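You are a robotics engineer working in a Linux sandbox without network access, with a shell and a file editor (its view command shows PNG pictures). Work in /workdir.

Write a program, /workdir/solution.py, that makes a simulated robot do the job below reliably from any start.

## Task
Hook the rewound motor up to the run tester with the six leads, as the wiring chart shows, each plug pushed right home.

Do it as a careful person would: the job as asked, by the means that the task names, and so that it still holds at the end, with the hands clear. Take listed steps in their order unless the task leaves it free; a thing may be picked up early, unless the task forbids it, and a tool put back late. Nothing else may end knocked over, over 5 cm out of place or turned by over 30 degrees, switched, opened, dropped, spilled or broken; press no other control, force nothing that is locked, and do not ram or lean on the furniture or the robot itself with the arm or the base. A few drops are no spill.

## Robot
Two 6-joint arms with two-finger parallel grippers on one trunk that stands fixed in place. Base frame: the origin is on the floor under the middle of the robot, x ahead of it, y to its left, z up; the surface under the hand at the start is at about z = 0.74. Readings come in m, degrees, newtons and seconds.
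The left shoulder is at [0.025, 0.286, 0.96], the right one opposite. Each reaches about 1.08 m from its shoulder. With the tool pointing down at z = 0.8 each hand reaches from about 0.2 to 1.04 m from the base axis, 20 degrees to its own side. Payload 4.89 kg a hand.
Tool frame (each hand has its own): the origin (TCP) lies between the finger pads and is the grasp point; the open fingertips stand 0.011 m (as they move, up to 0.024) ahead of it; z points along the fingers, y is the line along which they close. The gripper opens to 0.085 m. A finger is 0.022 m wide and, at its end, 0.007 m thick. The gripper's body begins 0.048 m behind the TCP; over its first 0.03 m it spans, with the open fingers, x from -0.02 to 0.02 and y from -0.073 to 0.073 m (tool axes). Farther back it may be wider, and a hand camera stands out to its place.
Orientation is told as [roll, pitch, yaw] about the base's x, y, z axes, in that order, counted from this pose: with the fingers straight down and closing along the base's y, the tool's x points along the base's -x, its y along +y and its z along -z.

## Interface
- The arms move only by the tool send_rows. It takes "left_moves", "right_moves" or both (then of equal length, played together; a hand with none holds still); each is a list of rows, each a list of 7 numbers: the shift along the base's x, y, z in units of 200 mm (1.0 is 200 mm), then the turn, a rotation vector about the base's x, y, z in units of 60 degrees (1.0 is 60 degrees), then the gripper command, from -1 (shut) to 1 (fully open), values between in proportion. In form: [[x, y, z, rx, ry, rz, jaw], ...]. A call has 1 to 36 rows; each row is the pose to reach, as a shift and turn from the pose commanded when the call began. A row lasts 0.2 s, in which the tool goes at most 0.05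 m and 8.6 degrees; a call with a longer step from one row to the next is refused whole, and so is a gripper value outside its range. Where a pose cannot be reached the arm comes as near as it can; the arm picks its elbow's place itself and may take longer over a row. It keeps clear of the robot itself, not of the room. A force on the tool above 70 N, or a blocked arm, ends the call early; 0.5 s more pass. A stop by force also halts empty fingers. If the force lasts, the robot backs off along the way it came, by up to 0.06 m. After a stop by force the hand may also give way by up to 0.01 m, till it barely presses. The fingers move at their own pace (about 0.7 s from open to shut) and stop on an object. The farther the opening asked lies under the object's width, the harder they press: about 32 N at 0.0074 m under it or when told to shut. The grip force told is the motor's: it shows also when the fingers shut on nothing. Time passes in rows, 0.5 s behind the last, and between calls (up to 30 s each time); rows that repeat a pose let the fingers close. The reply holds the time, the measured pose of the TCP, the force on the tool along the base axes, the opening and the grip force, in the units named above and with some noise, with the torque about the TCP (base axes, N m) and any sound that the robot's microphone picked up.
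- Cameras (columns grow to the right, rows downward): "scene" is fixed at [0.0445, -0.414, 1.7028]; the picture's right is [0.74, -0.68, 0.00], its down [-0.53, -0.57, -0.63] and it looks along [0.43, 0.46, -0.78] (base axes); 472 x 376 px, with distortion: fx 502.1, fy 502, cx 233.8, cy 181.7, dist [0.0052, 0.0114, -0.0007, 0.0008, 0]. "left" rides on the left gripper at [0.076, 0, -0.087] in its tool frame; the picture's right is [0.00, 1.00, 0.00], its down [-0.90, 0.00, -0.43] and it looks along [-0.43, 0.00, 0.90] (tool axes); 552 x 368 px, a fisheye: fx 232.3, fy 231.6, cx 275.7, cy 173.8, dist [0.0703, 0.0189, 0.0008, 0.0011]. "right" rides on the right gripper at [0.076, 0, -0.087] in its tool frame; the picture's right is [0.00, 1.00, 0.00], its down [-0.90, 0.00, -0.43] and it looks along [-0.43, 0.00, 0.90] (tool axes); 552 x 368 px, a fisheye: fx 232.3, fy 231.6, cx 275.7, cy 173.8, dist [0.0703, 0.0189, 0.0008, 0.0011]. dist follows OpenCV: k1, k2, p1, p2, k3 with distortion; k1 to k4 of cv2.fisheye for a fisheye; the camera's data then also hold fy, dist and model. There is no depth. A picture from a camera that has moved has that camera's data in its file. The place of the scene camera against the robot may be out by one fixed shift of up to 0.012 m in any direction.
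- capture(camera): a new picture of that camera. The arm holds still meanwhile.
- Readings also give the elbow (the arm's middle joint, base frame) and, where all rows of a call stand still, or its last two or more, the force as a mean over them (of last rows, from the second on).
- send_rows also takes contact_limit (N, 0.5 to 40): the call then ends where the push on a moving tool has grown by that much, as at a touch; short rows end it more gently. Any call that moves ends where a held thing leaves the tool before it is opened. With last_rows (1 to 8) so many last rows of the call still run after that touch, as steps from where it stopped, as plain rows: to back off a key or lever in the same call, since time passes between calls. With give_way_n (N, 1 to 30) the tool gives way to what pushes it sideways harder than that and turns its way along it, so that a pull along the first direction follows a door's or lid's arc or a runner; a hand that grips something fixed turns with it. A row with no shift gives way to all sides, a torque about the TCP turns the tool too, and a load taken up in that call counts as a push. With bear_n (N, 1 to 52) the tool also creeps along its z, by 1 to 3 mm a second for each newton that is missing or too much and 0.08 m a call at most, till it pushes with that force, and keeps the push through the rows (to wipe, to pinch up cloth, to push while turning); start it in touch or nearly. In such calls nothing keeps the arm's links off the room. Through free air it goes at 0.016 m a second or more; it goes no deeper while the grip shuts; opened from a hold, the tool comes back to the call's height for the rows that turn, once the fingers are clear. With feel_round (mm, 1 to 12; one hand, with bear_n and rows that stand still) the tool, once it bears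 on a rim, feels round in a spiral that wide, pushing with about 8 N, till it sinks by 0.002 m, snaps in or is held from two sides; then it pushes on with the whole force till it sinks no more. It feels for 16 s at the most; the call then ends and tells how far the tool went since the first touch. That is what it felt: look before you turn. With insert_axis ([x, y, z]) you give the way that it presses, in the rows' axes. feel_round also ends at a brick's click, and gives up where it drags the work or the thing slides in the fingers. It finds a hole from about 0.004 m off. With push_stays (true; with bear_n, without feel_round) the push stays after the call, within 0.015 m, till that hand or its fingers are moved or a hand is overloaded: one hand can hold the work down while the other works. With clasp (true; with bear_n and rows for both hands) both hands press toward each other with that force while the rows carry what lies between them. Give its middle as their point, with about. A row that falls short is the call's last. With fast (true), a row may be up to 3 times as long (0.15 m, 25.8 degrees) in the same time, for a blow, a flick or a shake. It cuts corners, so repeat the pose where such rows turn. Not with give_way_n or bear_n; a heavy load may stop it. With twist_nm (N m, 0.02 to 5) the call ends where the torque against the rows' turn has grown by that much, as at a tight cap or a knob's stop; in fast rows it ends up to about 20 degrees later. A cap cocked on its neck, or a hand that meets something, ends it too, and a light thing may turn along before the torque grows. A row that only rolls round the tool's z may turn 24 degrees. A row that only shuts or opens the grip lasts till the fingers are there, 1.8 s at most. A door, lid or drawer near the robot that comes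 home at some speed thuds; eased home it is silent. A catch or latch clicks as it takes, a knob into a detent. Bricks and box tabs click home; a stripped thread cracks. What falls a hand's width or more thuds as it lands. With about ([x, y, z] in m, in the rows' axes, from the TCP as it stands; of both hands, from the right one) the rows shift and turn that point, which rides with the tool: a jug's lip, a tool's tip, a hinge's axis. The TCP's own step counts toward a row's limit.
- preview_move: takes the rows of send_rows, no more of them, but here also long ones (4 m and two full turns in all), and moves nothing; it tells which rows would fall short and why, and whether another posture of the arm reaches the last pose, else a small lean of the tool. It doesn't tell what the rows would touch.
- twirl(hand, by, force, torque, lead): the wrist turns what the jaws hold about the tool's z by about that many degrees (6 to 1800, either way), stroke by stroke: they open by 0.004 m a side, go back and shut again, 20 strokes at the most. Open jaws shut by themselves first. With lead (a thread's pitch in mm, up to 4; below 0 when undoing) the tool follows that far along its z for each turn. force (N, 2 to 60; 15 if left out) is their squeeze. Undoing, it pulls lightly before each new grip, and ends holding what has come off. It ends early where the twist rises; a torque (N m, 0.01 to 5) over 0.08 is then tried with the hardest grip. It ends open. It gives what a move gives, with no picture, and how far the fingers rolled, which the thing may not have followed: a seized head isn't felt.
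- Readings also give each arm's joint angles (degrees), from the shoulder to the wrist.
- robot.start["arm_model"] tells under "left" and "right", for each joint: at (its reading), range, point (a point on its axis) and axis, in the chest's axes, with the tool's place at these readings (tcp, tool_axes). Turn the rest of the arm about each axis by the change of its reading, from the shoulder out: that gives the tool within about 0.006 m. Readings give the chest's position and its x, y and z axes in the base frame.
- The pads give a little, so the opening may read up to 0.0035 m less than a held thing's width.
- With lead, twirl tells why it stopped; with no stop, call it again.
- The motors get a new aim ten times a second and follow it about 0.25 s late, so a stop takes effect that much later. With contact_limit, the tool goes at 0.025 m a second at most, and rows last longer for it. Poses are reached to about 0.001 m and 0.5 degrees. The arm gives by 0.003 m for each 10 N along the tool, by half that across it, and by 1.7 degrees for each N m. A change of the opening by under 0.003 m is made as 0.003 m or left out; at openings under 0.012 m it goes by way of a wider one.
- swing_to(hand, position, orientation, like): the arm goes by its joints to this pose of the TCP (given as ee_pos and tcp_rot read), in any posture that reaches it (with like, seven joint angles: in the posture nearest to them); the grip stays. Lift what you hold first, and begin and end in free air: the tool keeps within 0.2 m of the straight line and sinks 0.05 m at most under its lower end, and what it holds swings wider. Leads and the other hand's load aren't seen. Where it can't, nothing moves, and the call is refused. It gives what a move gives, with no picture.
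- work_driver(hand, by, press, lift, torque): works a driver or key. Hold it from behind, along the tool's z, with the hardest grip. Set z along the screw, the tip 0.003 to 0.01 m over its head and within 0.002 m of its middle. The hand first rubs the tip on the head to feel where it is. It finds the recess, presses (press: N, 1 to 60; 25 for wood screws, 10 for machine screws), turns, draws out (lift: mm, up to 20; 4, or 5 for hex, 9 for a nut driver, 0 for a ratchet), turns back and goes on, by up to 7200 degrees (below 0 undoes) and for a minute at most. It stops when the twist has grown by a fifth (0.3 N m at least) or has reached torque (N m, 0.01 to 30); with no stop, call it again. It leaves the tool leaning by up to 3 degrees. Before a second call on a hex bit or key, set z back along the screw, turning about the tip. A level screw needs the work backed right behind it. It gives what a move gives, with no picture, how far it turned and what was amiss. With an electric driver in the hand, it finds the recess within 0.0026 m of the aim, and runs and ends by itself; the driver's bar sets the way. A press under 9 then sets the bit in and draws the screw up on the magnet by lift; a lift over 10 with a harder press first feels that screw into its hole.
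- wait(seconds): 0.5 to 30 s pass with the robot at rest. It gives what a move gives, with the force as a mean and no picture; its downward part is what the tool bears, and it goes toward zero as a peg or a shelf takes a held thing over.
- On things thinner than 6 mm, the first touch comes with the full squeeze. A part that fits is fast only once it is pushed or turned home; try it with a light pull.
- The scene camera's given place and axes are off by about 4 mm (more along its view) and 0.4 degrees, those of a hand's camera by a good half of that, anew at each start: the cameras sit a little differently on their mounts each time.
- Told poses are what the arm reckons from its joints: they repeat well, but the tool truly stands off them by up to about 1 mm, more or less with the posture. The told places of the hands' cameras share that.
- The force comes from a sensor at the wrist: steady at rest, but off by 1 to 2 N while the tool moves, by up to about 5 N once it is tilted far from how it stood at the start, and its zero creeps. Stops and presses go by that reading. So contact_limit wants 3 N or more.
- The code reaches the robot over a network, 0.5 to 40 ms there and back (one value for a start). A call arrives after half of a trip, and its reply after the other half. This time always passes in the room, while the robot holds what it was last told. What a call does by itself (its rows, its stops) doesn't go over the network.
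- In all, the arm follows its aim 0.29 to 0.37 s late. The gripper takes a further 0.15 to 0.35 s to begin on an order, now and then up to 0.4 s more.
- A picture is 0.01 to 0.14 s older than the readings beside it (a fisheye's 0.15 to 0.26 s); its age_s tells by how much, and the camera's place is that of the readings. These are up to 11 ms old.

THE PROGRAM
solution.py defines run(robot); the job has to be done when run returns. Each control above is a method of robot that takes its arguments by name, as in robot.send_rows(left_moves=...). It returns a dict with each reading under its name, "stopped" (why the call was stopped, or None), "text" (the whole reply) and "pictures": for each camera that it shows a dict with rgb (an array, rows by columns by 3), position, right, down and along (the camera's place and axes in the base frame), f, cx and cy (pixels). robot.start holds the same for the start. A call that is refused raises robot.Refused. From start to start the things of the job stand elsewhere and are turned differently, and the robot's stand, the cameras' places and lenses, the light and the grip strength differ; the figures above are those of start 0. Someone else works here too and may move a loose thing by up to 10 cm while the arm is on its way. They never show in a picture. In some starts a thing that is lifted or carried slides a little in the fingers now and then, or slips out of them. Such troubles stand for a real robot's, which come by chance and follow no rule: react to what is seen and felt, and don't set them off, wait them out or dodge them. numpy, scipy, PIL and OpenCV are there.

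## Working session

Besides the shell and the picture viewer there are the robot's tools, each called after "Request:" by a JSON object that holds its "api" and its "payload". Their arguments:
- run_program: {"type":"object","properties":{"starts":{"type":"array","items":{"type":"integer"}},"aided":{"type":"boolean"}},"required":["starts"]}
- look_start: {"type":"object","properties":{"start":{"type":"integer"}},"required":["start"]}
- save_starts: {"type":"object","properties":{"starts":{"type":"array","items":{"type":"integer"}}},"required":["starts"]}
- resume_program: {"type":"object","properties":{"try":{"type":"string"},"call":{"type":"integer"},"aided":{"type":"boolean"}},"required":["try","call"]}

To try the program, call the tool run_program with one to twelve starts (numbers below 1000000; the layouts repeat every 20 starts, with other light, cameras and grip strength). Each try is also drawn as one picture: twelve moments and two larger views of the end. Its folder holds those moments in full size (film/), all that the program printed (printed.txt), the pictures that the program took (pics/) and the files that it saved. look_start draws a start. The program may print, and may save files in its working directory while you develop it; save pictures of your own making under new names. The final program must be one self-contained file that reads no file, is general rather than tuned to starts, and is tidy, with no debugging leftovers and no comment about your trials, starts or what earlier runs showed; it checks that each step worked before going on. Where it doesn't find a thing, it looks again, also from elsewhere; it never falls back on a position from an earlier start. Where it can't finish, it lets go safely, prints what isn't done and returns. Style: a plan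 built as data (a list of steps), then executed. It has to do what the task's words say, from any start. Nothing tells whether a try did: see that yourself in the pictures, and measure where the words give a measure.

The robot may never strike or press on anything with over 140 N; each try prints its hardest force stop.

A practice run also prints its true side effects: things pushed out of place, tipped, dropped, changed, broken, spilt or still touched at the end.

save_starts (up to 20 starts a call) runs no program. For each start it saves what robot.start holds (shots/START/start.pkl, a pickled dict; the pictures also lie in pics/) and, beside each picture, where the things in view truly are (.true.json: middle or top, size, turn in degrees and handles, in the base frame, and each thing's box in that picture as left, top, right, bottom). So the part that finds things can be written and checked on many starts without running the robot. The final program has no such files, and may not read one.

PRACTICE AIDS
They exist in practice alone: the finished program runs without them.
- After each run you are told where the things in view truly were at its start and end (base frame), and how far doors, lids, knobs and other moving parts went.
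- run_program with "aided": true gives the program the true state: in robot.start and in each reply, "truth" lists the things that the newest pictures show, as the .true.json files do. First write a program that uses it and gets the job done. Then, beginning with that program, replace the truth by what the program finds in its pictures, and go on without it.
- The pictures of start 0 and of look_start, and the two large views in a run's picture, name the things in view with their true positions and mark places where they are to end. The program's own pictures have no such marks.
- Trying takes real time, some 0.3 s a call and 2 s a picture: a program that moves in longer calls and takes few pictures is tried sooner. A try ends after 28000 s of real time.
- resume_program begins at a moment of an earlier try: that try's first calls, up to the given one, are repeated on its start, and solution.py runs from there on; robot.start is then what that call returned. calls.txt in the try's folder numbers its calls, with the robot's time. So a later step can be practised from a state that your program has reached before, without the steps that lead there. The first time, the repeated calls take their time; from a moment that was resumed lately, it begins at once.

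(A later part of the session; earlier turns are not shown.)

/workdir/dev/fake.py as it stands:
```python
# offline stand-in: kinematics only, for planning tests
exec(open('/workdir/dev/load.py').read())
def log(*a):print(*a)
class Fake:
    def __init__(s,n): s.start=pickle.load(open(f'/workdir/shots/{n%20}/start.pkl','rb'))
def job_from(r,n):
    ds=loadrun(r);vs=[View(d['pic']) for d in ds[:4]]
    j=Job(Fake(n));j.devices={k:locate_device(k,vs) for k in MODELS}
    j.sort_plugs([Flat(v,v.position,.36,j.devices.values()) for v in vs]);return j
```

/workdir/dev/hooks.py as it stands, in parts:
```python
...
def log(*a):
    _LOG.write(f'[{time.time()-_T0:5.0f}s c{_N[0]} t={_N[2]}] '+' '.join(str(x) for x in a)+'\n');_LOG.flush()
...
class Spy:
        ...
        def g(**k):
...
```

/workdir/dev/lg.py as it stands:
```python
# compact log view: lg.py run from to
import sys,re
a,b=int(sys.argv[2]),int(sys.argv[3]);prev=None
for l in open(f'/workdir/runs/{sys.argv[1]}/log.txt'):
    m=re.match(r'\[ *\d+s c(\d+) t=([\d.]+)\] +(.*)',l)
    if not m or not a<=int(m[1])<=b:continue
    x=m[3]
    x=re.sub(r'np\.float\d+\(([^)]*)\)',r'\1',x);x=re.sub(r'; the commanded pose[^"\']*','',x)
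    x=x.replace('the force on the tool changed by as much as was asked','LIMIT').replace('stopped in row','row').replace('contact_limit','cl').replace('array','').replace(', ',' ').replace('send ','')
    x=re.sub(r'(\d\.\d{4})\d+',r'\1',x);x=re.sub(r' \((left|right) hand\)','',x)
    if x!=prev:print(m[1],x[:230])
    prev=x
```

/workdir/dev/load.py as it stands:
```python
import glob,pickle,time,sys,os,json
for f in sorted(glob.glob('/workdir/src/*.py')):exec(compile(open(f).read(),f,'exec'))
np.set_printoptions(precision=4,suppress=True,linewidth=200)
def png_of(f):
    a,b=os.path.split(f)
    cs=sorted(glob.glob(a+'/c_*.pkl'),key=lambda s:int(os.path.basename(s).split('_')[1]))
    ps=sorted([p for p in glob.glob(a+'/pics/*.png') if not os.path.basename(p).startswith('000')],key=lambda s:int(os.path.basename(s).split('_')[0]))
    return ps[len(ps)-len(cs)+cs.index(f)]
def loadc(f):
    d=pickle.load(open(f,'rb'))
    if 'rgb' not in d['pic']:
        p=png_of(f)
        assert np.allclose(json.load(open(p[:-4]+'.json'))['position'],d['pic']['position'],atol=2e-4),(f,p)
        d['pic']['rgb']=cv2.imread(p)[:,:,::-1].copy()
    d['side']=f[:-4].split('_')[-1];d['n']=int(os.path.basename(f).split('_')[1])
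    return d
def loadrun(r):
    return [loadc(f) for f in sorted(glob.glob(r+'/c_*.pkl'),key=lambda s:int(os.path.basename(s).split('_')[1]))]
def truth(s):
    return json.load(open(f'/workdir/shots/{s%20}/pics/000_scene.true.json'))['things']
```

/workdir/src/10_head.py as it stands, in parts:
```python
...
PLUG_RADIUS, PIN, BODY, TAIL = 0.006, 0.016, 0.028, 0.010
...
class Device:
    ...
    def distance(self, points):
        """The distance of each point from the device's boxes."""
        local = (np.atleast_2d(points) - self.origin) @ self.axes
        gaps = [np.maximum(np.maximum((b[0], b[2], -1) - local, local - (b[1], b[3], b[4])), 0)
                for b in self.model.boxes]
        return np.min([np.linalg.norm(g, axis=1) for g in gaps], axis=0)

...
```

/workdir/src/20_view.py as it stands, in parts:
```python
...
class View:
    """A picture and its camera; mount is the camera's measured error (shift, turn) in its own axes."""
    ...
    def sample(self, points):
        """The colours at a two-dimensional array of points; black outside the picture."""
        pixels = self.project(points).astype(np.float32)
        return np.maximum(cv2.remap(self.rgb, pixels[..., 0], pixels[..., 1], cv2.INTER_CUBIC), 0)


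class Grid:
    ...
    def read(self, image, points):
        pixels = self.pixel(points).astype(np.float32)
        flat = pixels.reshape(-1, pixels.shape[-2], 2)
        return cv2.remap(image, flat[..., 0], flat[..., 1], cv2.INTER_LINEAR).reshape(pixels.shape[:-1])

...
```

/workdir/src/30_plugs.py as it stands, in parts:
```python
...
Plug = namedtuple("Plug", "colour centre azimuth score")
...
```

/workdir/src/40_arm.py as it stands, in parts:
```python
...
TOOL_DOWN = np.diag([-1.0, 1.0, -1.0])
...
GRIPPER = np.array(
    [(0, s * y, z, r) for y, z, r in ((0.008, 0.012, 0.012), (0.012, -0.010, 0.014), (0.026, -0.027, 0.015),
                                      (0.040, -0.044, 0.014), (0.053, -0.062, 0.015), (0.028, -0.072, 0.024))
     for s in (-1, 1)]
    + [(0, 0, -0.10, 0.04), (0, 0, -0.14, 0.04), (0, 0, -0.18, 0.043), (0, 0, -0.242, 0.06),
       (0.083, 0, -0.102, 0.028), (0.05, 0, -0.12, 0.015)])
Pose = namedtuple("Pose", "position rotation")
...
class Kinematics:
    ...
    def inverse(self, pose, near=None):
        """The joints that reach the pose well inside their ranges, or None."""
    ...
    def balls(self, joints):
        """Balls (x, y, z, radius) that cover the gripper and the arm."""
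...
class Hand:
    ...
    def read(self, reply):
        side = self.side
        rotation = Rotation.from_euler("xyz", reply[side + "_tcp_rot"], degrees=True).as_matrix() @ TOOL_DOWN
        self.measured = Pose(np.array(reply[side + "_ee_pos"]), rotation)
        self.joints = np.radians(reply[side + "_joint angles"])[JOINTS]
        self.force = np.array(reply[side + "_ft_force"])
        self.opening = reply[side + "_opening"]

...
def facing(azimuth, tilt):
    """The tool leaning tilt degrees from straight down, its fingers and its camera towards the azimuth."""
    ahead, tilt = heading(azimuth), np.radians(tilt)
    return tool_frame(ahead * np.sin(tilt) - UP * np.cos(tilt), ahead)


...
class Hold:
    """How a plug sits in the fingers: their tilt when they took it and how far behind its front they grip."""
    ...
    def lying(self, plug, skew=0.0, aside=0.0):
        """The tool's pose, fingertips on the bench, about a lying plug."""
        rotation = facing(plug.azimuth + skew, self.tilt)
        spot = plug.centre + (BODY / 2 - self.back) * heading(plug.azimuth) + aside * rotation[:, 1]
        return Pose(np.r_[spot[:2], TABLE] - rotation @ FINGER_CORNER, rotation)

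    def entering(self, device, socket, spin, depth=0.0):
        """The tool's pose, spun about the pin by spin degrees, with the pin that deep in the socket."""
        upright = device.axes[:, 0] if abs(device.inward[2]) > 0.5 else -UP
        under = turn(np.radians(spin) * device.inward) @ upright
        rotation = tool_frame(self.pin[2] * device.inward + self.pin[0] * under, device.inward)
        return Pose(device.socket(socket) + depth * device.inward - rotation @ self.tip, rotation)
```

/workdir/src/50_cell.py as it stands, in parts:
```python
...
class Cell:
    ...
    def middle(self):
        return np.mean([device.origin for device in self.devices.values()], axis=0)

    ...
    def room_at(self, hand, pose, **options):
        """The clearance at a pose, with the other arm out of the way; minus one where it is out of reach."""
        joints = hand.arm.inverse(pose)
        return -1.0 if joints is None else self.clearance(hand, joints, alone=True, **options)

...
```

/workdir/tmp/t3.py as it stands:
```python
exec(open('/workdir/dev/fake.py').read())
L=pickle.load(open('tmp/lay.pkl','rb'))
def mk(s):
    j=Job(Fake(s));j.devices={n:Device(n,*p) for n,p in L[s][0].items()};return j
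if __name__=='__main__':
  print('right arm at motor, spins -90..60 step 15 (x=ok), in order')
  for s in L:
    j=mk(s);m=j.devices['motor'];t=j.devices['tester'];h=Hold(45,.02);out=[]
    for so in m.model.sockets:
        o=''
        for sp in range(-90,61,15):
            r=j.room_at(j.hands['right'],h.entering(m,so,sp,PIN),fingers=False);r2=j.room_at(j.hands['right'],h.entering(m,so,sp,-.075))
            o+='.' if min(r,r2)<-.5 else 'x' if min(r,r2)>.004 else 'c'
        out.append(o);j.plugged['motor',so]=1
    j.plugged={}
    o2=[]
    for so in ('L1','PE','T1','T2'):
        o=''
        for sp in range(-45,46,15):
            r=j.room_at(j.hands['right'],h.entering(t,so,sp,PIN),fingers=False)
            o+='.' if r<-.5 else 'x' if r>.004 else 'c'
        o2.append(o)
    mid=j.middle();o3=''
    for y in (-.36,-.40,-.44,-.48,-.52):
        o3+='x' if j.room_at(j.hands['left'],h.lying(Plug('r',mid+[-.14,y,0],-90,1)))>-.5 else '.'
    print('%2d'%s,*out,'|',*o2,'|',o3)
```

View /workdir/tmp/m.png

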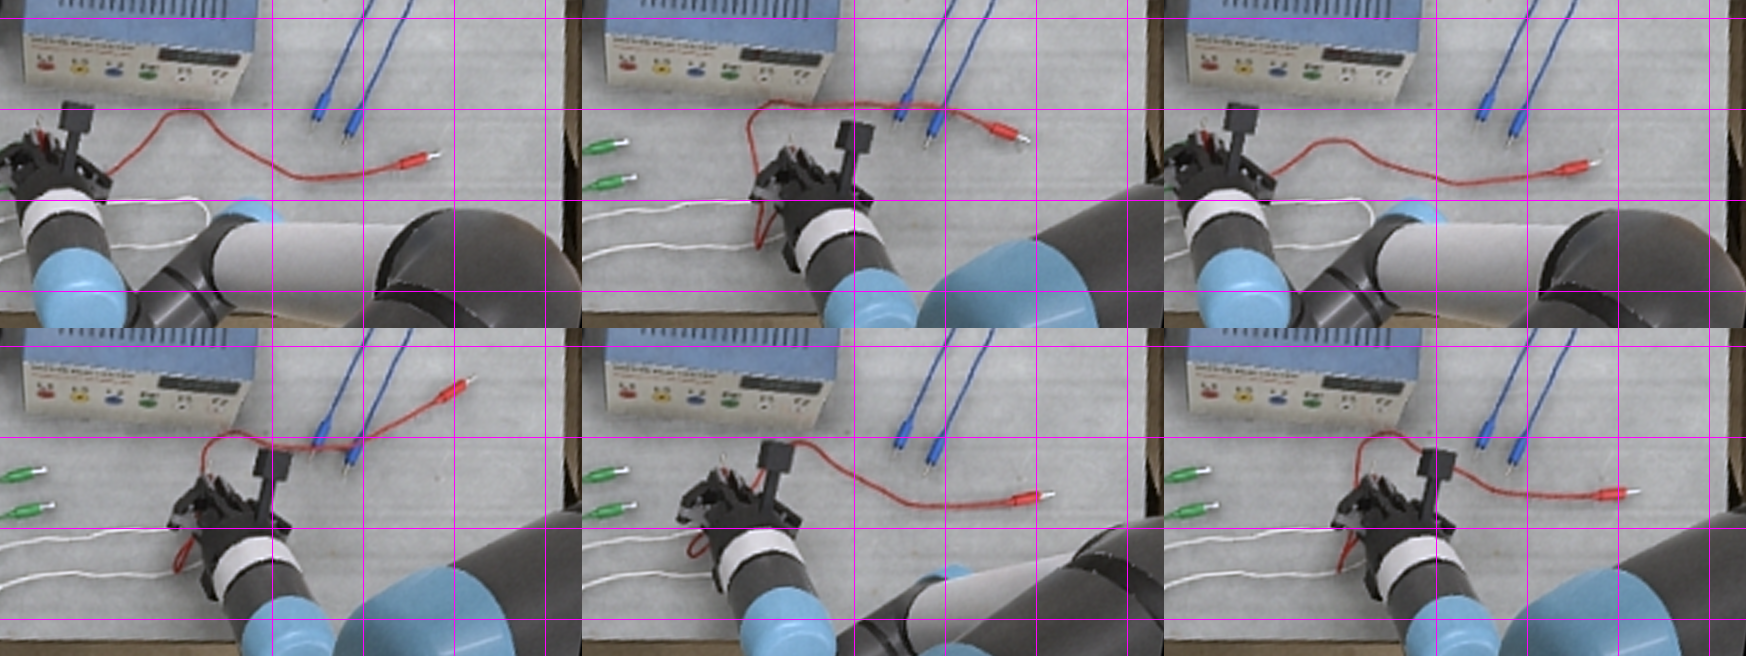

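```bash
cd /workdir
cat > tmp/f1.py <<'E'
exec(open('/workdir/dev/load.py').read())
import re
for r in ('008_start1','008_start3','008_start7','013_start4'):
  for sd in 'LR':
    X=[];Y=[];T=[]
    for l in open(f'runs/{r}/log.txt'):
        if '{' in l:continue
        m=re.search(sd+r'(\d+) p=(\[.*?\]) r=(\[.*?\]) F=(\[.*?\])',l)
        if not m or int(m[1])<9:continue
        R=Rotation.from_euler('xyz',eval(m[3]),degrees=True).as_matrix()@TOOL_DOWN
        X.append(R);Y.append(eval(m[4]));T.append(float(re.search(r't=([\d.]+)',l)[1]))
    X=np.array(X);Y=np.array(Y);T=np.array(T)
    if len(X)<12:continue
    def fit(f,n):
        s=least_squares(lambda p:(f(p)-Y).ravel(),np.zeros(n),loss='cauchy',f_scale=.5);e=np.linalg.norm(s.fun.reshape(-1,3),axis=1);return s.x,np.percentile(e,[50,80,95])
    print(r,sd,len(X),'raw',np.percentile(np.linalg.norm(Y,axis=1),[50,80,95]))
    print('  bias',*fit(lambda p:X@p[:3]+p[3:],6))
    print('  full',fit(lambda p:np.einsum('nij,nj->ni',X,X[:,2,:]@p[:9].reshape(3,3)+p[9:12])+p[12:],15)[1],' +t',fit(lambda p:np.einsum('nij,nj->ni',X,p[:3]+T[:,None]/100*p[6:9])+p[3:6],9)[1])
E
python tmp/f1.py
```

```text
008_start1 L 25 raw [1.6062 2.388  3.1006]
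  bias [ 0.3011 -0.3465 -3.7047  0.2556  0.8093 -2.7791] [0.6807 1.4346 2.9128]
  full [0.7176 1.1475 1.653 ]  +t [0.7918 1.3224 2.7033]
008_start1 R 18 raw [0.9947 1.891  2.0792]
  bias [-0.3926 -0.6934 -0.1864 -0.8674  0.0389 -0.488 ] [0.8714 1.0668 1.4888]
  full [0.3872 0.8216 1.1474]  +t [0.847  1.0768 1.554 ]
008_start3 L 25 raw [1.0488 2.4359 2.9529]
  bias [ 0.3407  0.5252  2.4951  0.4657 -0.2273  2.2203] [0.7384 1.0373 2.5381]
  full [0.5524 0.8223 1.7462]  +t [0.7348 1.0582 2.5862]
008_start3 R 21 raw [0.911  1.3454 1.5811]
  bias [-0.1347 -0.0947 -0.3213 -0.0057  0.1201 -0.8488] [0.8044 1.9023 2.0301]
  full [0.4767 0.629  0.7428]  +t [0.5719 1.5573 1.9473]
008_start7 L 32 raw [0.946  1.6513 2.5346]
  bias [ 0.0159 -0.2892  0.7621 -0.1849  0.1668  0.365 ] [0.8254 1.415  2.2025]
  full [0.4671 0.78   1.9597]  +t [0.7057 1.406  2.3314]
008_start7 R 17 raw [1.2247 4.3059 5.3107]
  bias [ 0.4528  0.0451 -3.424  -0.2818  0.2896 -3.7237] [1.2236 3.1159 3.642 ]
  full [0.7203 1.2722 1.6123]  +t [1.3019 2.9719 3.5289]
013_start4 R 17 raw [1.7234 2.0595 2.423 ]
  bias [-0.0755  0.5075 -1.5258 -0.1899 -0.3793 -1.4984] [0.4891 0.8888 1.0626]
  full [0.4503 0.6586 0.9823]  +t [0.5031 0.8055 1.0765]
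```

```bash
cd /workdir && cat > tmp/h1.py <<'E'
exec(open('/workdir/dev/load.py').read())
tiles=[]
for s in (1,3,4,7):
    ds=[d for d in loadrun(f'runs/008_start{s}') if d['state'] and d['side'] in d['state']['holds']]
    for d in ds:
        sd=d['side'];v=View(d['pic'],d['state']['mounts'][sd]);h=Hold(*d['state']['holds'][sd][:2]);r=d['last']
        R=Rotation.from_euler('xyz',r[sd+'_tcp_rot'],degrees=True).as_matrix()@TOOL_DOWN;p=np.array(r[sd+'_ee_pos'])
        al=np.arange(.012,-.062,-.0005);ac=np.arange(-.011,.011,.0005)
        P=h.tip+al[:,None,None]*h.pin+ac[None,:,None]*np.array([0,1,0])
        im=np.clip(v.sample(p+P@R.T),0,255).astype(np.uint8)[:,:,::-1].copy()
        for a in(0,-.016,-.044):im[int((.012-a)/.0005),:5]=(255,0,255)
        cv2.putText(im,str(d['n']),(0,146),0,.4,(0,255,255),1);tiles.append(im)
print(len(tiles));n=40
while len(tiles)%n:tiles.append(tiles[0]*0)
cv2.imwrite('tmp/m.png',np.vstack([np.hstack(tiles[i:i+n]) for i in range(0,len(tiles),n)]))
E
python tmp/h1.py
```

```text
157
```

View /workdir/tmp/m.png

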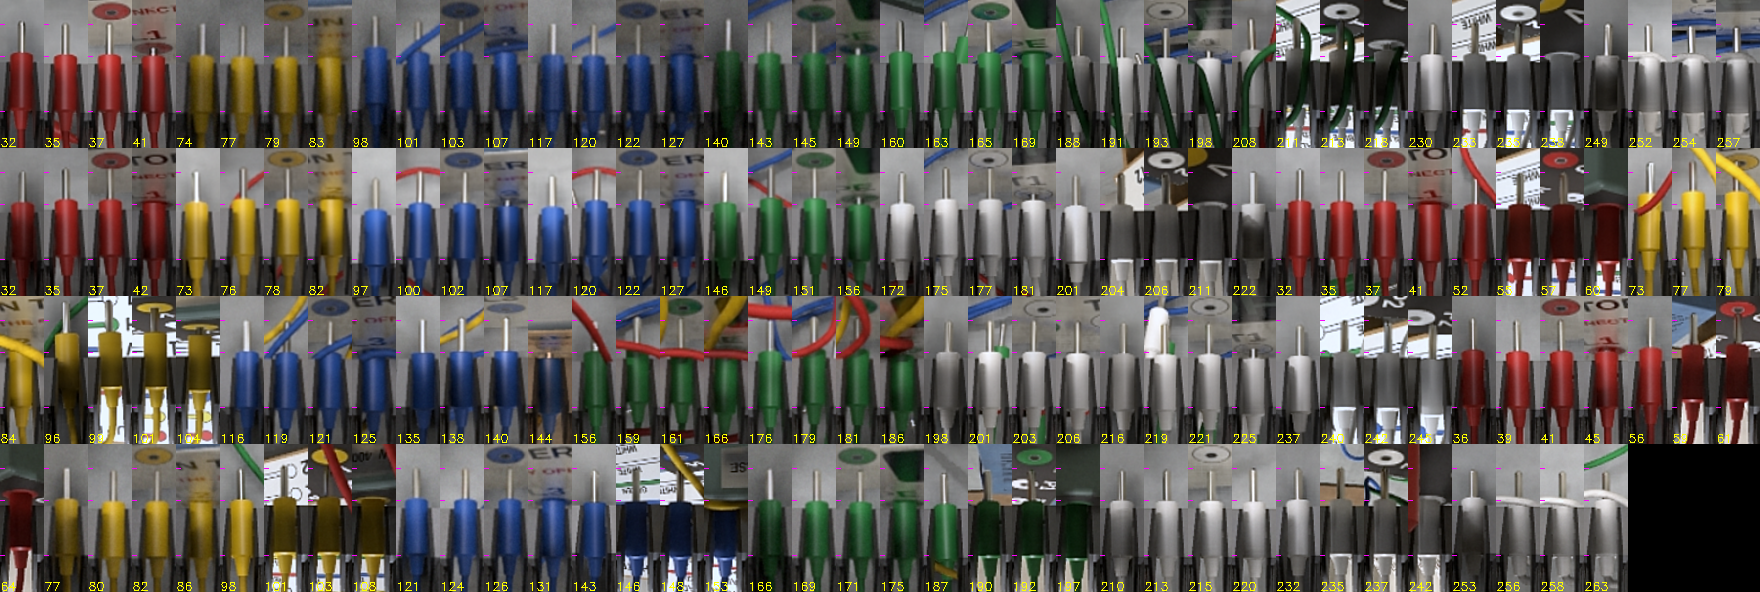

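```bash
cd /workdir && cat runs/0{08,09,10,11,12,13}*/log.txt | grep -oE "\[['\"].*['\"]\]$" | sed -E 's/[0-9]+(\.[0-9]+)?/N/g; s/(left|right) hand/H/g' | sort | uniq -c | sort -rn | cut -c1-420 | head -30; python dev/lg.py 010_start1 0 400 2>/dev/null | tail -32 | cut -c1-150; ls runs
```

```text
     66 ["stopped in row N (H): the force on the tool changed by as much as was asked; the commanded pose now lies on the row's line, as far along as the tool got"]
     47 ["stopped in row N (H): the force on the tool changed by as much as was asked; the commanded pose now lies on the row's line, as far along as the tool go"]
     15 ['heard: snap']
      6 ['the right tool went since the first touch: [N, -N, N]', 'stopped in row N (H): it sank and bears again, or is held from two sides; the commanded pose is now the measured one']
      4 ['the right tool went since the first touch: [N, N, N]', 'stopped in row N (H): it sank and bears again, or is held from two sides; the commanded pose is now the measured one']
      4 ['the left tool went since the first touch: [N, N, -N]', 'stopped in row N (H): it sank and bears again, or is held from two sides; the commanded pose is now the measured one']
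      4 ['the left tool went since the first touch: [N, -N, N]', 'stopped in row N (H): it sank and bears again, or is held from two sides; the commanded pose is now the measured one']
      4 ['heard: snap', "stopped in row N (H): the force on the tool changed by as much as was asked; the commanded pose now lies on the row's line, as far along as the tool got"]
      3 ['the left tool went since the first touch: [-N, N, -N]', 'stopped in row N (H): it sank and bears again, or is held from two sides; the commanded pose is now the measured one']
      3 ['heard: snap', "stopped in row N (H): the force on the tool changed by as much as was asked; the commanded pose now lies on the row's line, as far along as the tool go"]
      3 ['H out of reach, approached as far as the arm can: row N (row N: joint N at its end (N is at the shoulder); short by N m and N degrees)']
      2 ['the left tool went since the first touch: [N, N, N]']
      2 ['the left tool went since the first touch: [N, -N, N]']
      2 ['the left tool went since the first touch: [N, -N, -N]', 'stopped in row N (H): it sank and bears again, or is held from two sides; the commanded pose is now the measured one']
      1 ['the right tool went since the first touch: [N, N, N]']
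      1 ['the left tool went since the first touch: [N, N, N]', 'heard: snap', 'stopped in row N (H): it sank and bears again, or is held from two sides; the commanded pose is now the measured one']
      1 ['the left tool went since the first touch: [N, -N, -N]']
      1 ['the left tool went since the first touch: [-N, N, N]']
      1 ['the left tool went since the first touch: [-N, -N, -N]']
      1 ['stopped in row N (H): the held thing left the tool; the commanded pose is now the measured one']
      1 ['heard: thud']
44 L1 p=[0.6053 -0.0583 0.8097] r=[-14.4 44.4 172.3] F=[-1.8 0.1 0.4] o=0.0055  
45 L2 p=[0.6053 -0.0583 0.8096] r=[-14.4 44.4 172.2] F=[-1.7 0.1 0.2] o=0.0055  
46 cap left
47 L4 p=[0.6054 -0.0582 0.8097] r=[-14.4 44.2 172.2] F=[-5.3 0.0 0.4] o=0.0055  
47 tip [-9.1305  0.5259 -0.0011]
48 L4 p=[0.6061 -0.0587 0.8099] r=[-14.5 44.1 172.3] F=[-9.2 0.4 0.1] o=0.0052  
48 tip [-8.492   0.1557  0.137 ]
49 L4 p=[0.6063 -0.0587 0.8099] r=[-14.4 44.0 172.2] F=[-10.9 -0.2 0.6] o=0.0052  
49 tip [-8.3193 -0.0036  0.0469]
50 L4 p=[0.6066 -0.0589 0.8102] r=[-14.3 43.8 172.2] F=[-14.2 -1.1 0.6] o=0.0052  
50 tip [-8.0945 -0.2829  0.181 ]
51 L4 p=[0.6069 -0.0589 0.8103] r=[-14.5 43.7 172.2] F=[-17.0 -0.1 0.9] o=0.0052  
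51 tip [-7.8264 -0.1356  0.2335]
52 L4 p=[0.607 -0.0589 0.8103] r=[-14.4 43.5 172.2] F=[-20.9 -1.0 1.0] o=0.0052  
52 tip [-7.7928 -0.2058  0.0679]
53 L4 p=[0.6071 -0.0589 0.8102] r=[-14.6 43.3 172.2] F=[-26.2 1.1 1.9] o=0.0052  
53 tip [-7.758  -0.043  -0.1546]
54 L4 p=[0.6072 -0.0589 0.8102] r=[-14.6 43.1 172.2] F=[-29.5 0.8 2.1] o=0.0052  
54 tip [-7.7248 -0.0353 -0.3054]
55 L4 p=[0.6095 -0.0588 0.8109] r=[-14.5 43.3 172.2] F=[-28.4 -0.6 4.9] o=0.0055  
55 tip [-5.3565 -0.1326  0.531 ]
56 L4 p=[0.6108 -0.0591 0.8107] r=[-14.5 43.3 172.3] F=[-28.2 -0.4 5.1] o=0.0052  
56 tip [-4.0776 -0.415   0.331 ]
57 L4 p=[0.6123 -0.0586 0.8114] r=[-14.3 43.3 172.2] F=[-26.7 -1.8 5.0] o=0.0052  
57 tip [-2.5515 -0.2185  1.0024]
58 L4 p=[0.6148 -0.0588 0.8114] r=[-14.4 43.4 172.3] F=[-25.9 -0.8 4.5] o=0.0052  ['heard: snap']
58 tip [-0.0353 -0.3854  1.0922]
59 cap left
60 L1 p=[0.6148 -0.0587 0.8116] r=[-14.4 43.3 172.3] F=[-2.1 -0.2 -0.4] o=0.0209  
61 L4 p=[0.589 -0.065 0.8448] r=[-14.0 44.3 172.6] F=[-2.6 -0.1 0.1] o=0.0209  
62 cap left
62 recheck tester 6 6 [ 1.0717  0.2217 -0.4912]
002_start0
003_start0
004_start0
005_start0
006_start0
006_start1
006_start10
006_start11
006_start2
006_start3
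006_start4
006_start5
006_start6
006_start7
006_start8
006_start9
007_start12
007_start13
007_start14
007_start15
008_start1
008_start3
008_start4
008_start7
009_start1
010_start1
011_start1
012_start7
013_start4
```

```bash
cd /workdir && cp -r src tmp/src_v1 && cat > tmp/t5.py <<'E'
exec(open('/workdir/tmp/t3.py').read().split("if __name__")[0])
j=mk(0)
for sd,c in (('left',[(x,y,z,az) for x in(.18,.24,.3,.36) for y in(.36,.42,.48) for z in(1.15,1.24,1.35) for az in(180,)]),('right',[(x,y,1.25,180) for x in(.2,.3) for y in(-.66,-.72,-.78)])):
    h=j.hands[sd]
    for x,y,z,az in c:
        q=h.arm.inverse(Pose(np.array([x,y,z]),facing(az,0)))
        if q is None:continue
        b=h.arm.balls(q);print(sd,x,y,z,np.degrees(q).round(),'xmax %.2f xmin %.2f ymin %.2f ymax %.2f zmax %.2f'%((b[:,0]+b[:,3]).max(),(b[:,0]-b[:,3]).min(),(b[:,1]-b[:,3]).min(),(b[:,1]+b[:,3]).max(),(b[:,2]+b[:,3]).max()))
print('left arm at motor tilt 45/55/60, spins 20..125')
for s in (0,7,10,11):
  for tilt in (45,55,60):
    j=mk(s);m=j.devices['motor'];h=Hold(tilt,.02);out=[]
    for so in m.model.sockets:
        out.append(' '.join('%2.0f'%max(-9,1000*min(.03,j.room_at(j.hands['left'],h.entering(m,so,sp,PIN),fingers=False))) for sp in range(20,126,15)));j.plugged['motor',so]=1
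    mid=j.middle();o3=''
    for y in (-.40,-.44,-.48,-.52):
        o3+='x' if j.room_at(j.hands['left'],h.lying(Plug('r',mid+[-.11,y,0],-90,1)))>0 else '.'
    print(s,tilt,*out[1:],o3,sep=' | ')
E
python tmp/t5.py
```

```text
left 0.18 0.36 1.15 [-59. -65. 115.  49.  90. -59.] xmax 0.25 xmin -0.20 ymin -0.05 ymax 0.43 zmax 1.45
left 0.18 0.36 1.24 [-59. -57.  99.  43.  90. -59.] xmax 0.25 xmin -0.18 ymin -0.02 ymax 0.43 zmax 1.54
left 0.18 0.36 1.35 [-59. -45.  77.  32.  90. -59.] xmax 0.25 xmin -0.15 ymin 0.02 ymax 0.43 zmax 1.65
left 0.18 0.48 1.15 [-111.  -65.  115.   50.   90. -111.] xmax 0.40 xmin 0.04 ymin 0.00 ymax 0.55 zmax 1.45
left 0.18 0.48 1.24 [-111.  -56.   99.   43.   90. -111.] xmax 0.39 xmin 0.04 ymin 0.03 ymax 0.55 zmax 1.54
left 0.18 0.48 1.35 [-111.  -45.   77.   33.   90. -111.] xmax 0.37 xmin 0.04 ymin 0.08 ymax 0.55 zmax 1.65
left 0.24 0.36 1.15 [-27. -50. 116.  66.  90. -27.] xmax 0.30 xmin -0.29 ymin 0.08 ymax 0.49 zmax 1.45
left 0.24 0.36 1.24 [-27. -44. 100.  57.  90. -27.] xmax 0.30 xmin -0.26 ymin 0.10 ymax 0.49 zmax 1.54
left 0.24 0.36 1.35 [-27. -34.  78.  44.  90. -27.] xmax 0.30 xmin -0.21 ymin 0.12 ymax 0.49 zmax 1.65
left 0.24 0.42 1.15 [-48. -52. 116.  65.  90. -48.] xmax 0.30 xmin -0.22 ymin 0.01 ymax 0.49 zmax 1.45
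left 0.24 0.42 1.24 [-48. -45. 101.  55.  90. -48.] xmax 0.30 xmin -0.20 ymin 0.03 ymax 0.49 zmax 1.54
left 0.24 0.42 1.35 [-48. -36.  79.  43.  90. -48.] xmax 0.30 xmin -0.16 ymin 0.07 ymax 0.49 zmax 1.65
left 0.24 0.48 1.15 [-63. -50. 116.  66.  90. -63.] xmax 0.30 xmin -0.14 ymin -0.00 ymax 0.55 zmax 1.45
left 0.24 0.48 1.24 [-63. -44. 100.  57.  90. -63.] xmax 0.30 xmin -0.13 ymin 0.03 ymax 0.55 zmax 1.54
left 0.24 0.48 1.35 [-63. -34.  78.  44.  90. -63.] xmax 0.30 xmin -0.10 ymin 0.07 ymax 0.55 zmax 1.65
left 0.3 0.36 1.15 [-19. -39. 114.  75.  90. -19.] xmax 0.36 xmin -0.25 ymin 0.13 ymax 0.51 zmax 1.45
left 0.3 0.36 1.24 [-19. -35.  99.  64.  90. -19.] xmax 0.36 xmin -0.23 ymin 0.14 ymax 0.51 zmax 1.54
left 0.3 0.36 1.35 [-19. -27.  77.  50.  90. -19.] xmax 0.36 xmin -0.18 ymin 0.16 ymax 0.51 zmax 1.65
left 0.3 0.42 1.15 [-34. -41. 114.  74.  90. -34.] xmax 0.36 xmin -0.23 ymin 0.08 ymax 0.53 zmax 1.45
left 0.3 0.42 1.24 [-34. -36.  99.  63.  90. -34.] xmax 0.36 xmin -0.20 ymin 0.10 ymax 0.53 zmax 1.54
left 0.3 0.42 1.35 [-34. -28.  77.  49.  90. -34.] xmax 0.36 xmin -0.16 ymin 0.13 ymax 0.53 zmax 1.65
left 0.3 0.48 1.15 [-47. -39. 114.  75.  90. -47.] xmax 0.36 xmin -0.18 ymin 0.06 ymax 0.55 zmax 1.45
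left 0.3 0.48 1.24 [-47. -35.  99.  64.  90. -47.] xmax 0.36 xmin -0.16 ymin 0.08 ymax 0.55 zmax 1.54
left 0.3 0.48 1.35 [-47. -27.  77.  50.  90. -47.] xmax 0.36 xmin -0.13 ymin 0.12 ymax 0.55 zmax 1.65
left 0.36 0.36 1.15 [-15. -30. 111.  81.  90. -15.] xmax 0.42 xmin -0.20 ymin 0.16 ymax 0.52 zmax 1.45
left 0.36 0.36 1.24 [-15. -27.  95.  69.  90. -15.] xmax 0.42 xmin -0.18 ymin 0.17 ymax 0.52 zmax 1.54
left 0.36 0.36 1.35 [-15. -19.  73.  54.  90. -15.] xmax 0.42 xmin -0.14 ymin 0.18 ymax 0.52 zmax 1.65
left 0.36 0.42 1.15 [-27. -31. 111.  80.  90. -27.] xmax 0.42 xmin -0.19 ymin 0.13 ymax 0.55 zmax 1.45
left 0.36 0.42 1.24 [-27. -27.  96.  68.  90. -27.] xmax 0.42 xmin -0.17 ymin 0.14 ymax 0.55 zmax 1.54
left 0.36 0.42 1.35 [-27. -20.  74.  54.  90. -27.] xmax 0.42 xmin -0.13 ymin 0.16 ymax 0.55 zmax 1.65
left 0.36 0.48 1.15 [-37. -30. 111.  81.  90. -37.] xmax 0.42 xmin -0.16 ymin 0.11 ymax 0.58 zmax 1.45
left 0.36 0.48 1.24 [-37. -27.  95.  69.  90. -37.] xmax 0.42 xmin -0.15 ymin 0.12 ymax 0.58 zmax 1.54
left 0.36 0.48 1.35 [-37. -19.  73.  54.  90. -37.] xmax 0.42 xmin -0.11 ymin 0.15 ymax 0.58 zmax 1.65
right 0.2 -0.66 1.25 [-89. -30.  95.  65.  90. -89.] xmax 0.27 xmin 0.00 ymin -0.73 ymax -0.13 zmax 1.55
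right 0.2 -0.72 1.25 [-89. -23.  92.  69.  90. -89.] xmax 0.27 xmin 0.00 ymin -0.79 ymax -0.18 zmax 1.55
right 0.2 -0.78 1.25 [-89. -15.  87.  72.  90. -89.] xmax 0.27 xmin 0.00 ymin -0.85 ymax -0.24 zmax 1.55
right 0.3 -0.66 1.25 [-68. -21.  91.  70.  90. -68.] xmax 0.36 xmin -0.05 ymin -0.73 ymax -0.15 zmax 1.55
right 0.3 -0.72 1.25 [-72. -15.  87.  72.  90. -72.] xmax 0.36 xmin -0.03 ymin -0.79 ymax -0.20 zmax 1.55
right 0.3 -0.78 1.25 [-74.  -9.  82.  73.  90. -74.] xmax 0.36 xmin -0.01 ymin -0.85 ymax -0.25 zmax 1.55
left arm at motor tilt 45/55/60, spins 20..125
0 | 45 | 11  2 -5 -4  4  7 -2 -5 | 11  2 -5 -4  4  7 -2 -5 | -2 -6 -1  8 18 29 30 23 | -2 -6 -5 -4  2  7 -2 -5 | -2 -6 -5 -4  2  7 -2 -5 | ....
0 | 55 | 11  4  1  3  9 12  5  1 | 11  4  1  3  9 12  5  1 |  6  2  3  9 18 27 30 30 |  6  2  1  3  9 12  5  1 |  6  2  1  3  9 12  5  1 | ....
0 | 60 | 12  6  4  7 13 15  9  5 | 12  6  4  7 13 15  9  5 | 10  6  6 11 18 26 30 30 | 10  6  4  7 13 15  9  5 | 10  6  4  7 13 15  9  5 | ....
7 | 45 | 11  2 -5 -4  4  7 -2 -5 | 11  2 -5 -4  4  7 -2 -5 | -2 -6 -1  8 18 29 24 -9 | -2 -6 -5 -4  2  7 -2 -9 | -2 -6 -5 -4  2  7 -2 -5 | x...
7 | 55 | 11  4  1  3  9 12  5  1 | 11  4  1  3  9 12  5  1 |  6  2  3  9 18 27 30 12 |  6  2  1  3  9 12  5  1 |  6  1  1  3  9 12  5  1 | x...
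7 | 60 | 12  6  4  7 13 15  9  5 | 12  6  4  7 13 15  9  5 | 10  6  6 11 18 26 30 20 | 10  6  4  7 13 15  9  5 | 10  6  4  7 13 15  9  5 | ....
10 | 45 | 11  2 -5 -4  4  7 -2 -5 | 11  2 -5 -4  4  7 -2 -5 | -2 -6 -1  8 18 29 30 26 | -2 -6 -5 -4  2  7 -2 -5 | -2 -6 -5 -4  1  7 -2 -5 | xxx.
10 | 55 | 11  4  1  3  9 12  5  1 | 11  4  1  3  9 12  5  1 |  6  2  3  9 18 27 30 30 |  6  2  1  3  9 12  5  1 |  6  2  1  3  9 12  5  1 | xxx.
10 | 60 | 12  6  4  7 13 15  9  5 | 12  6  4  7 13 15  9  5 | 10  6  6 11 18 26 30 30 | 10  6  4  7 13 15  9  5 | 10  6  4  7 13 15  9  5 | .xx.
11 | 45 | 11  2 -5 -4  4  7 -2 -5 | 11  2 -5 -4  4  7 -2 -5 | -2 -6 -1  8 18 29 30 -5 | -2 -6 -5 -4  2  7 -2 -9 | -2 -6 -5 -4  2  7 -2 -9 | ....
11 | 55 | 11  4  1  3  9 12  5  1 | 11  4  1  3  9 12  5  1 |  6  2  3  9 18 27 30  4 |  6  2  1  3  9 12  5  1 |  6  2  1  3  9 12  5  1 | ....
11 | 60 | 12  6  4  7 13 15  9  5 | 12  6  4  7 13 15  9  5 | 10  6  6 11 18 26 30 10 | 10  6  4  7 13 15  9  5 | 10  6  4  7 13 15  9  5 | ....
```

```bash
cd /workdir && cat > tmp/t6.py <<'E'
exec(open('/workdir/tmp/t3.py').read().split("if __name__")[0])
for s in (0,6,7,10,11):
  j=mk(s);mid=j.middle();hd=j.hands['left']
  for tilt in (45,55):
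    h=Hold(tilt,.02)
    for az in (-60,-90,-120):
      o=[]
      for x in (-.08,-.12,-.16):
        for y in (-.42,-.46):
          p=h.lying(Plug('r',mid+[x,y,0],az,1));q=hd.arm.inverse(p)
          if q is None:o.append('    --    ');continue
          b=hd.arm.balls(q);g=np.min([d.distance(b[:,:3])-b[:,3] for d in j.devices.values()],0)
          o.append('%4.0f #%2d %3.0f'%(1000*j.room_at(hd,p),g.argmin(),np.degrees(q[5])))
      print(s,tilt,az,*o,sep=' | ')
print(len(GRIPPER),np.degrees(q) if q is not None else 0)
E
python tmp/t6.py
```

```text
0 | 45 | -60 |     --     |     --     |     --     |     --     |     --     |     --    
0 | 45 | -90 |  -34 #29 146 |  -32 #29 148 |   -5 #29 148 |   -2 #29 150 |   26 #29 150 |   28 #29 152
0 | 45 | -120 |   -6 #29 108 |   -9 #29 110 |   -9 #29 110 |  -12 #29 113 |   -9 #29 113 |  -10 #29 116
0 | 55 | -60 |     --     |     --     |     --     |     --     |     --     |     --    
0 | 55 | -90 |  -49 #29 150 |  -45 #29 152 |  -16 #29 152 |  -12 #29 154 |   17 #29 154 |   21 #29 156
0 | 55 | -120 |  -43 #29 108 |  -48 #29 111 |  -48 #29 111 |  -52 #29 114 |  -52 #29 114 |  -54 #29 118
6 | 45 | -60 |     --     |     --     |     --     |     --     |     --     |     --    
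6 | 45 | -90 |  -26 #29 145 |     --     |    5 #29 146 |   -3 #29 148 |   28 #29 148 |   28 #29 150
6 | 45 | -120 |     --     |     --     |     --     |     --     |   -5 #29 111 |     --    
6 | 55 | -60 |     --     |     --     |     --     |     --     |     --     |     --    
6 | 55 | -90 |  -33 #29 149 |     --     |    1 #29 150 |   -7 #29 152 |   23 #29 152 |   23 #29 154
6 | 55 | -120 |     --     |     --     |     --     |     --     |  -43 #29 113 |     --    
7 | 45 | -60 |     --     |     --     |     --     |     --     |     --     |     --    
7 | 45 | -90 |  -24 #29 147 |  -31 #29 149 |    8 #29 150 |   -0 #29 151 |   28 #29 152 |   28 #29 153
7 | 45 | -120 |   -9 #29 110 |  -11 #31 112 |  -12 #29 113 |  -14 #29 115 |   -7 #29 115 |  -13 #29 118
7 | 55 | -60 |     --     |     --     |     --     |     --     |     --     |     --    
7 | 55 | -90 |  -29 #29 151 |  -38 #29 153 |    4 #29 153 |   -4 #29 155 |   23 #28 155 |   23 #29 157
7 | 55 | -120 |  -48 #31 111 |  -52 #31 114 |  -52 #29 114 |  -56 #29 117 |  -42 #29 117 |  -51 #29 120
10 | 45 | -60 |   28 #29 167 |   28 #29 169 |   28 #29 169 |   28 #29 170 |   28 #29 170 |   28 #29 172
10 | 45 | -90 |    5 #29 137 |     --     |   29 #29 138 |   28 #29 140 |   29 #29 140 |   28 #29 142
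10 | 45 | -120 |     --     |     --     |     --     |     --     |   25 #29 101 |     --    
10 | 55 | -60 |   21 #29 169 |   21 #29 170 |   21 #29 170 |   20 #29 172 |   20 #29 172 |     --    
10 | 55 | -90 |   -3 #29 141 |   -8 #29 143 |   21 #29 142 |   23 #29 145 |   23 #29 144 |   23 #29 146
10 | 55 | -120 |     --     |     --     |     --     |     --     |   -6 #29 100 |     --    
11 | 45 | -60 |   24 #29 167 |   19 #29 169 |   28 #29 169 |   28 #29 171 |   28 #29 171 |   28 #29 172
11 | 45 | -90 |  -31 #29 136 |  -36 #29 139 |   -6 #29 138 |  -12 #29 141 |   26 #29 140 |   20 #29 143
11 | 45 | -120 |    8 #29  96 |    4 #29  99 |    5 #29  98 |    2 #29 101 |    4 #29 100 |   -1 #29 103
11 | 55 | -60 |   21 #29 169 |   20 #29 171 |   20 #29 171 |   20 #29 172 |   20 #29 172 |     --    
11 | 55 | -90 |  -48 #29 140 |  -54 #29 143 |  -13 #29 142 |  -20 #29 145 |   21 #29 144 |   14 #29 146
11 | 55 | -120 |  -24 #29  94 |  -30 #29  98 |  -28 #29  96 |  -33 #29 100 |  -32 #29  99 |  -37 #29 103
18 [ 37.4984  70.7896  52.8155 134.1672  35.6884 102.9254]
```

```bash
cd /workdir
cat > tmp/t7.py <<'E'
exec(open('/workdir/tmp/t3.py').read().split("if __name__")[0])
print('spins -45..45')
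for s in (0,4,7,10,11,12):
  for tilt in (55,60):
    j=mk(s);m=j.devices['motor'];h=Hold(tilt,.02);out=[];hd=j.hands['right']
    for so in m.model.sockets:
        out.append(' '.join('%2.0f'%max(-9,1000*min(.03,j.room_at(hd,h.entering(m,so,sp,PIN),fingers=False),j.room_at(hd,h.entering(m,so,sp,-.08)))) for sp in range(-45,46,15)));j.plugged['motor',so]=1
    print(s,tilt,*out,sep=' | ')
print('lane picks')
for s in (0,2,6,10,11,14):
  j=mk(s);mid=j.middle();hd=j.hands['right']
  for tilt in (45,55,60):
    h=Hold(tilt,.02)
    print(s,tilt,*[' '.join('%3.0f'%max(-99,1000*j.room_at(hd,h.lying(Plug('r',mid+[x,y,0],az,1)))) for az in(-40,-60,-90,-120,-150)) for x in(-.05,-.11,-.17) for y in(-.48,)],sep=' | ')
print('tester spins')
for s in (0,2,5,10,14):
    j=mk(s);t=j.devices['tester'];hd=j.hands['right']
    for tilt in (35,45):
      h=Hold(tilt,.02)
      print(s,tilt,*[' '.join('%2.0f'%max(-9,1000*min(.03,j.room_at(hd,h.entering(t,so,sp,PIN),fingers=False),j.room_at(hd,h.entering(t,so,sp,-.05)))) for sp in range(-45,76,15)) for so in('L1','L3','T1','T2')],sep=' | ')
E
python tmp/t7.py
```

```text
spins -45..45
0 | 55 | 30 30 30 30 30 30 30 | 30 30 30 22 14  6  2 | 30 30 30 22 14  6  2 |  2  2  8 10  8  2 -9 |  2  2  8 10  8  2  2 |  2  2  8 10  8  2  2
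0 | 60 | 30 30 30 30 30 30 30 | 30 30 29 21 14  8  5 | 30 30 29 21 14  8  5 |  5  6 12 13 12  7 -9 |  5  6 12 13 12  6  5 |  5  7 12 13 12  6  5
4 | 55 | 30 30 30 30 30 30 -9 | 30 30 30 22 14  6  2 | 30 30 30 22 14  6  2 |  2  2  8 10  8 -9 -9 |  2  2  8 10  8  2 -9 |  2  2  8 10  8  2  2
4 | 60 | 30 30 30 30 30 30 -9 | 30 30 29 21 14  8  5 | 30 30 29 21 14  8  5 |  5  6 12 13 12 -9 -9 |  5  7 12 13 12  7 -9 |  5  7 12 13 12  7 -9
7 | 55 | 30 30 30 30 30 30 30 | 30 30 30 22 14  6  2 | 30 30 30 22 14  6  2 |  2  2  8  9  8  2 -9 |  2  2  8 10  8  2  2 |  2  2  8 10  8  2  2
7 | 60 | 30 30 30 30 30 30 30 | 30 30 29 21 14  8  5 | 30 30 29 21 14  8  5 |  5  7 12 13 12  7  5 |  5  7 12 13 12  7  5 |  5  7 12 13 12  7  5
10 | 55 | 30 30 30 30 30 -9 -9 | 30 30 30 22 14  6 -9 | 30 30 30 22 14  6  2 |  2  2  8 10 -9 -9 -9 |  2  2  8  9  8 -9 -9 |  2  2  8 10  8  2 -9
10 | 60 | 30 30 30 30 30 -9 -9 | 30 30 29 21 14  8 -9 | 30 30 29 21 14  8 -9 |  5  6 12 13 -9 -9 -9 |  5  6 12 13 12 -9 -9 |  5  7 12 13 12  7 -9
11 | 55 | 30 30 30 30 -9 -9 -9 | 30 30 30 22 14 -9 -9 | 30 30 30 22 14  6 -9 |  2  2  8 -9 -9 -9 -9 |  2  2  8 10 -9 -9 -9 |  2  2  8 10  8 -9 -9
11 | 60 | 30 30 30 30 -9 -9 -9 | 30 30 29 21 14 -9 -9 | 30 30 29 21 14  8 -9 |  5  7 12 -9 -9 -9 -9 |  5  6 12 13 -9 -9 -9 |  5  6 12 13 12 -9 -9
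12 | 55 | 30 30 30 30 30 -9 -9 | 30 30 30 22 14  6 -9 | 30 30 30 22 14  6  2 |  2  2  8 10  8 -9 -9 |  2  2  8 10  8 -9 -9 |  2  2  8 10  8  2 -9
12 | 60 | 30 30 30 30 30 -9 -9 | 30 30 29 21 14  8 -9 | 30 30 29 21 14  8  5 |  5  6 12 13 -9 -9 -9 |  5  6 12 13 12 -9 -9 |  5  6 12 13 12  7 -9
lane picks
0 | 45 |  28  28  28  28  28 |  29  28  28  28  28 | -99  29  28  28  28
0 | 55 |  23  23  16   7  23 | -99  23  23   2  23 | -99  23  23  23  23
0 | 60 |   3  20   5 -11  20 | -99  20  20 -20  20 | -99  20  20  18  20
2 | 45 |  28  28  28  28  28 |  28  28  29  28  28 | -99  28  28  28  28
2 | 55 |  21  23   8   8  23 |  21  23  23  -1  23 | -99  23  23  23  23
2 | 60 |  -2  10  -4 -11  20 |  -3   9  20 -22  20 | -99   8  20   8  20
6 | 45 |  28  28  29  28  28 |  28  29  29  28  28 |  28  28  28  28  28
6 | 55 |  22  23 -12  -3  23 |  21  23  23   0  23 |  20  23  23   9  23
6 | 60 |  -2  11 -31 -25  20 |  -3  10  20 -21  20 | -99   9  20 -13  20
10 | 45 |  28  28  28  28  28 |  28  28  28  28  28 |  28  28  28  28  28
10 | 55 |  23  23   4   7  23 |  23  23  23   6  23 |  23  23  23  23  23
10 | 60 |   2  20 -10 -12  20 |   2  20  20 -14  20 |   2  20  20   7  20
11 | 45 |  28  28  28  28  28 |  28  28  28  28  28 |  28  28  28  28  28
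11 | 55 |  23  23 -14   7  23 |  23  23  13   6  23 |  23  23  23   5  23
11 | 60 |   5  20 -36 -12  20 |   6  20   2 -14  20 |   6  20  20 -16  20
14 | 45 |  29  29  28  28  28 |  28  29  28  28  28 | -99 -99  28  29  28
14 | 55 |  23  23  -1  11  23 | -99  23  23   3  23 | -99  23  23  19  23
14 | 60 | -99  18 -16  -7  20 | -99  18  20 -17  20 | -99  18  20  -1  20
tester spins
0 | 35 |  7 25 25 25 25 25 13 -9 -9 | 14 25 25 25 25 25 13 -9 -9 | -9 -9 -9 -9 -9 -9 -9 -9 -9 | -9 -9 -9 -9 -9 -9 -9 -9 -9
0 | 45 | 20 30 30 30 30 30 28 -4 -9 | -9 -9 30 30 30 30 28  1 -9 | -9 -9 -9 -9 30 30 30 11 -9 | 28 30 -9 -9 -9 -9 -9 -9 -9
2 | 35 | -9 -9 -9 -9 25 25 13 -9 -9 | -9 -9 -9 -9 -9 -9 -9 -9 -9 | 13 25 25 25 25 25 25 25 -9 | 13 25 25 25 25 25 25 25 -9
2 | 45 | 30 -9 -9 -9 30 30 28  4 -9 | 29 30 -9 -9 -9 -9 28 15 -9 | 28 30 30 30 -9 -9 -9 -9 -9 | 28 30 30 30 30 -9 -9 -9 -9
5 | 35 | -9 -9 -9 -9 11 25 13 -9 -9 | 10 25 25 25 25 25 13 -9 -9 | -9 -9 -9 25 25 25 25 25 -9 | -9 -9 -9 -9 -9 -9 -9 -9 -9
5 | 45 | -9 -9 -8 -5 10 30 28 -5 -9 | -9 -9 30 30 30 30 28 -2 -9 | -9 -9 -9 30 30 30 30  5 -9 | 28 -9 -9 -9 30 30 30 11 -9
10 | 35 | -9 -9 -9 -3 10 25 13 -9 -9 | -9 25 25 25 25 25 13 -9 -9 | -9 -9 -9 25 25 25 25 25 -9 | -9 -9 -9 -9 25 25 25 25 -9
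10 | 45 | -9 -4 -2  3 15 30 28 -6 -9 | -9 -9 30 30 30 30 28 -4 -9 | 28 -9 -9 30 30 30 30 -1 -9 | 28 -9 -9 -9 30 30 30  1 -9
14 | 35 | 25 25 25 25 25 25 13 -9 -9 | 14 25 25 25 25 25 13 -9 -9 | -9 -9 -9 -9 -9 -9 -9 -9 -9 | -9 -9 -9 -9 -9 -9 -9 25 -9
14 | 45 | 12 16 29 30 30 30 28 -9 -9 | -9 -9 -9 30 30 30 28 -9 -9 | -9 -9 -9 -9 -9 -9 -9 -9 -9 | 28 30 -9 -9 -9 -9 -9 -9 -9
```

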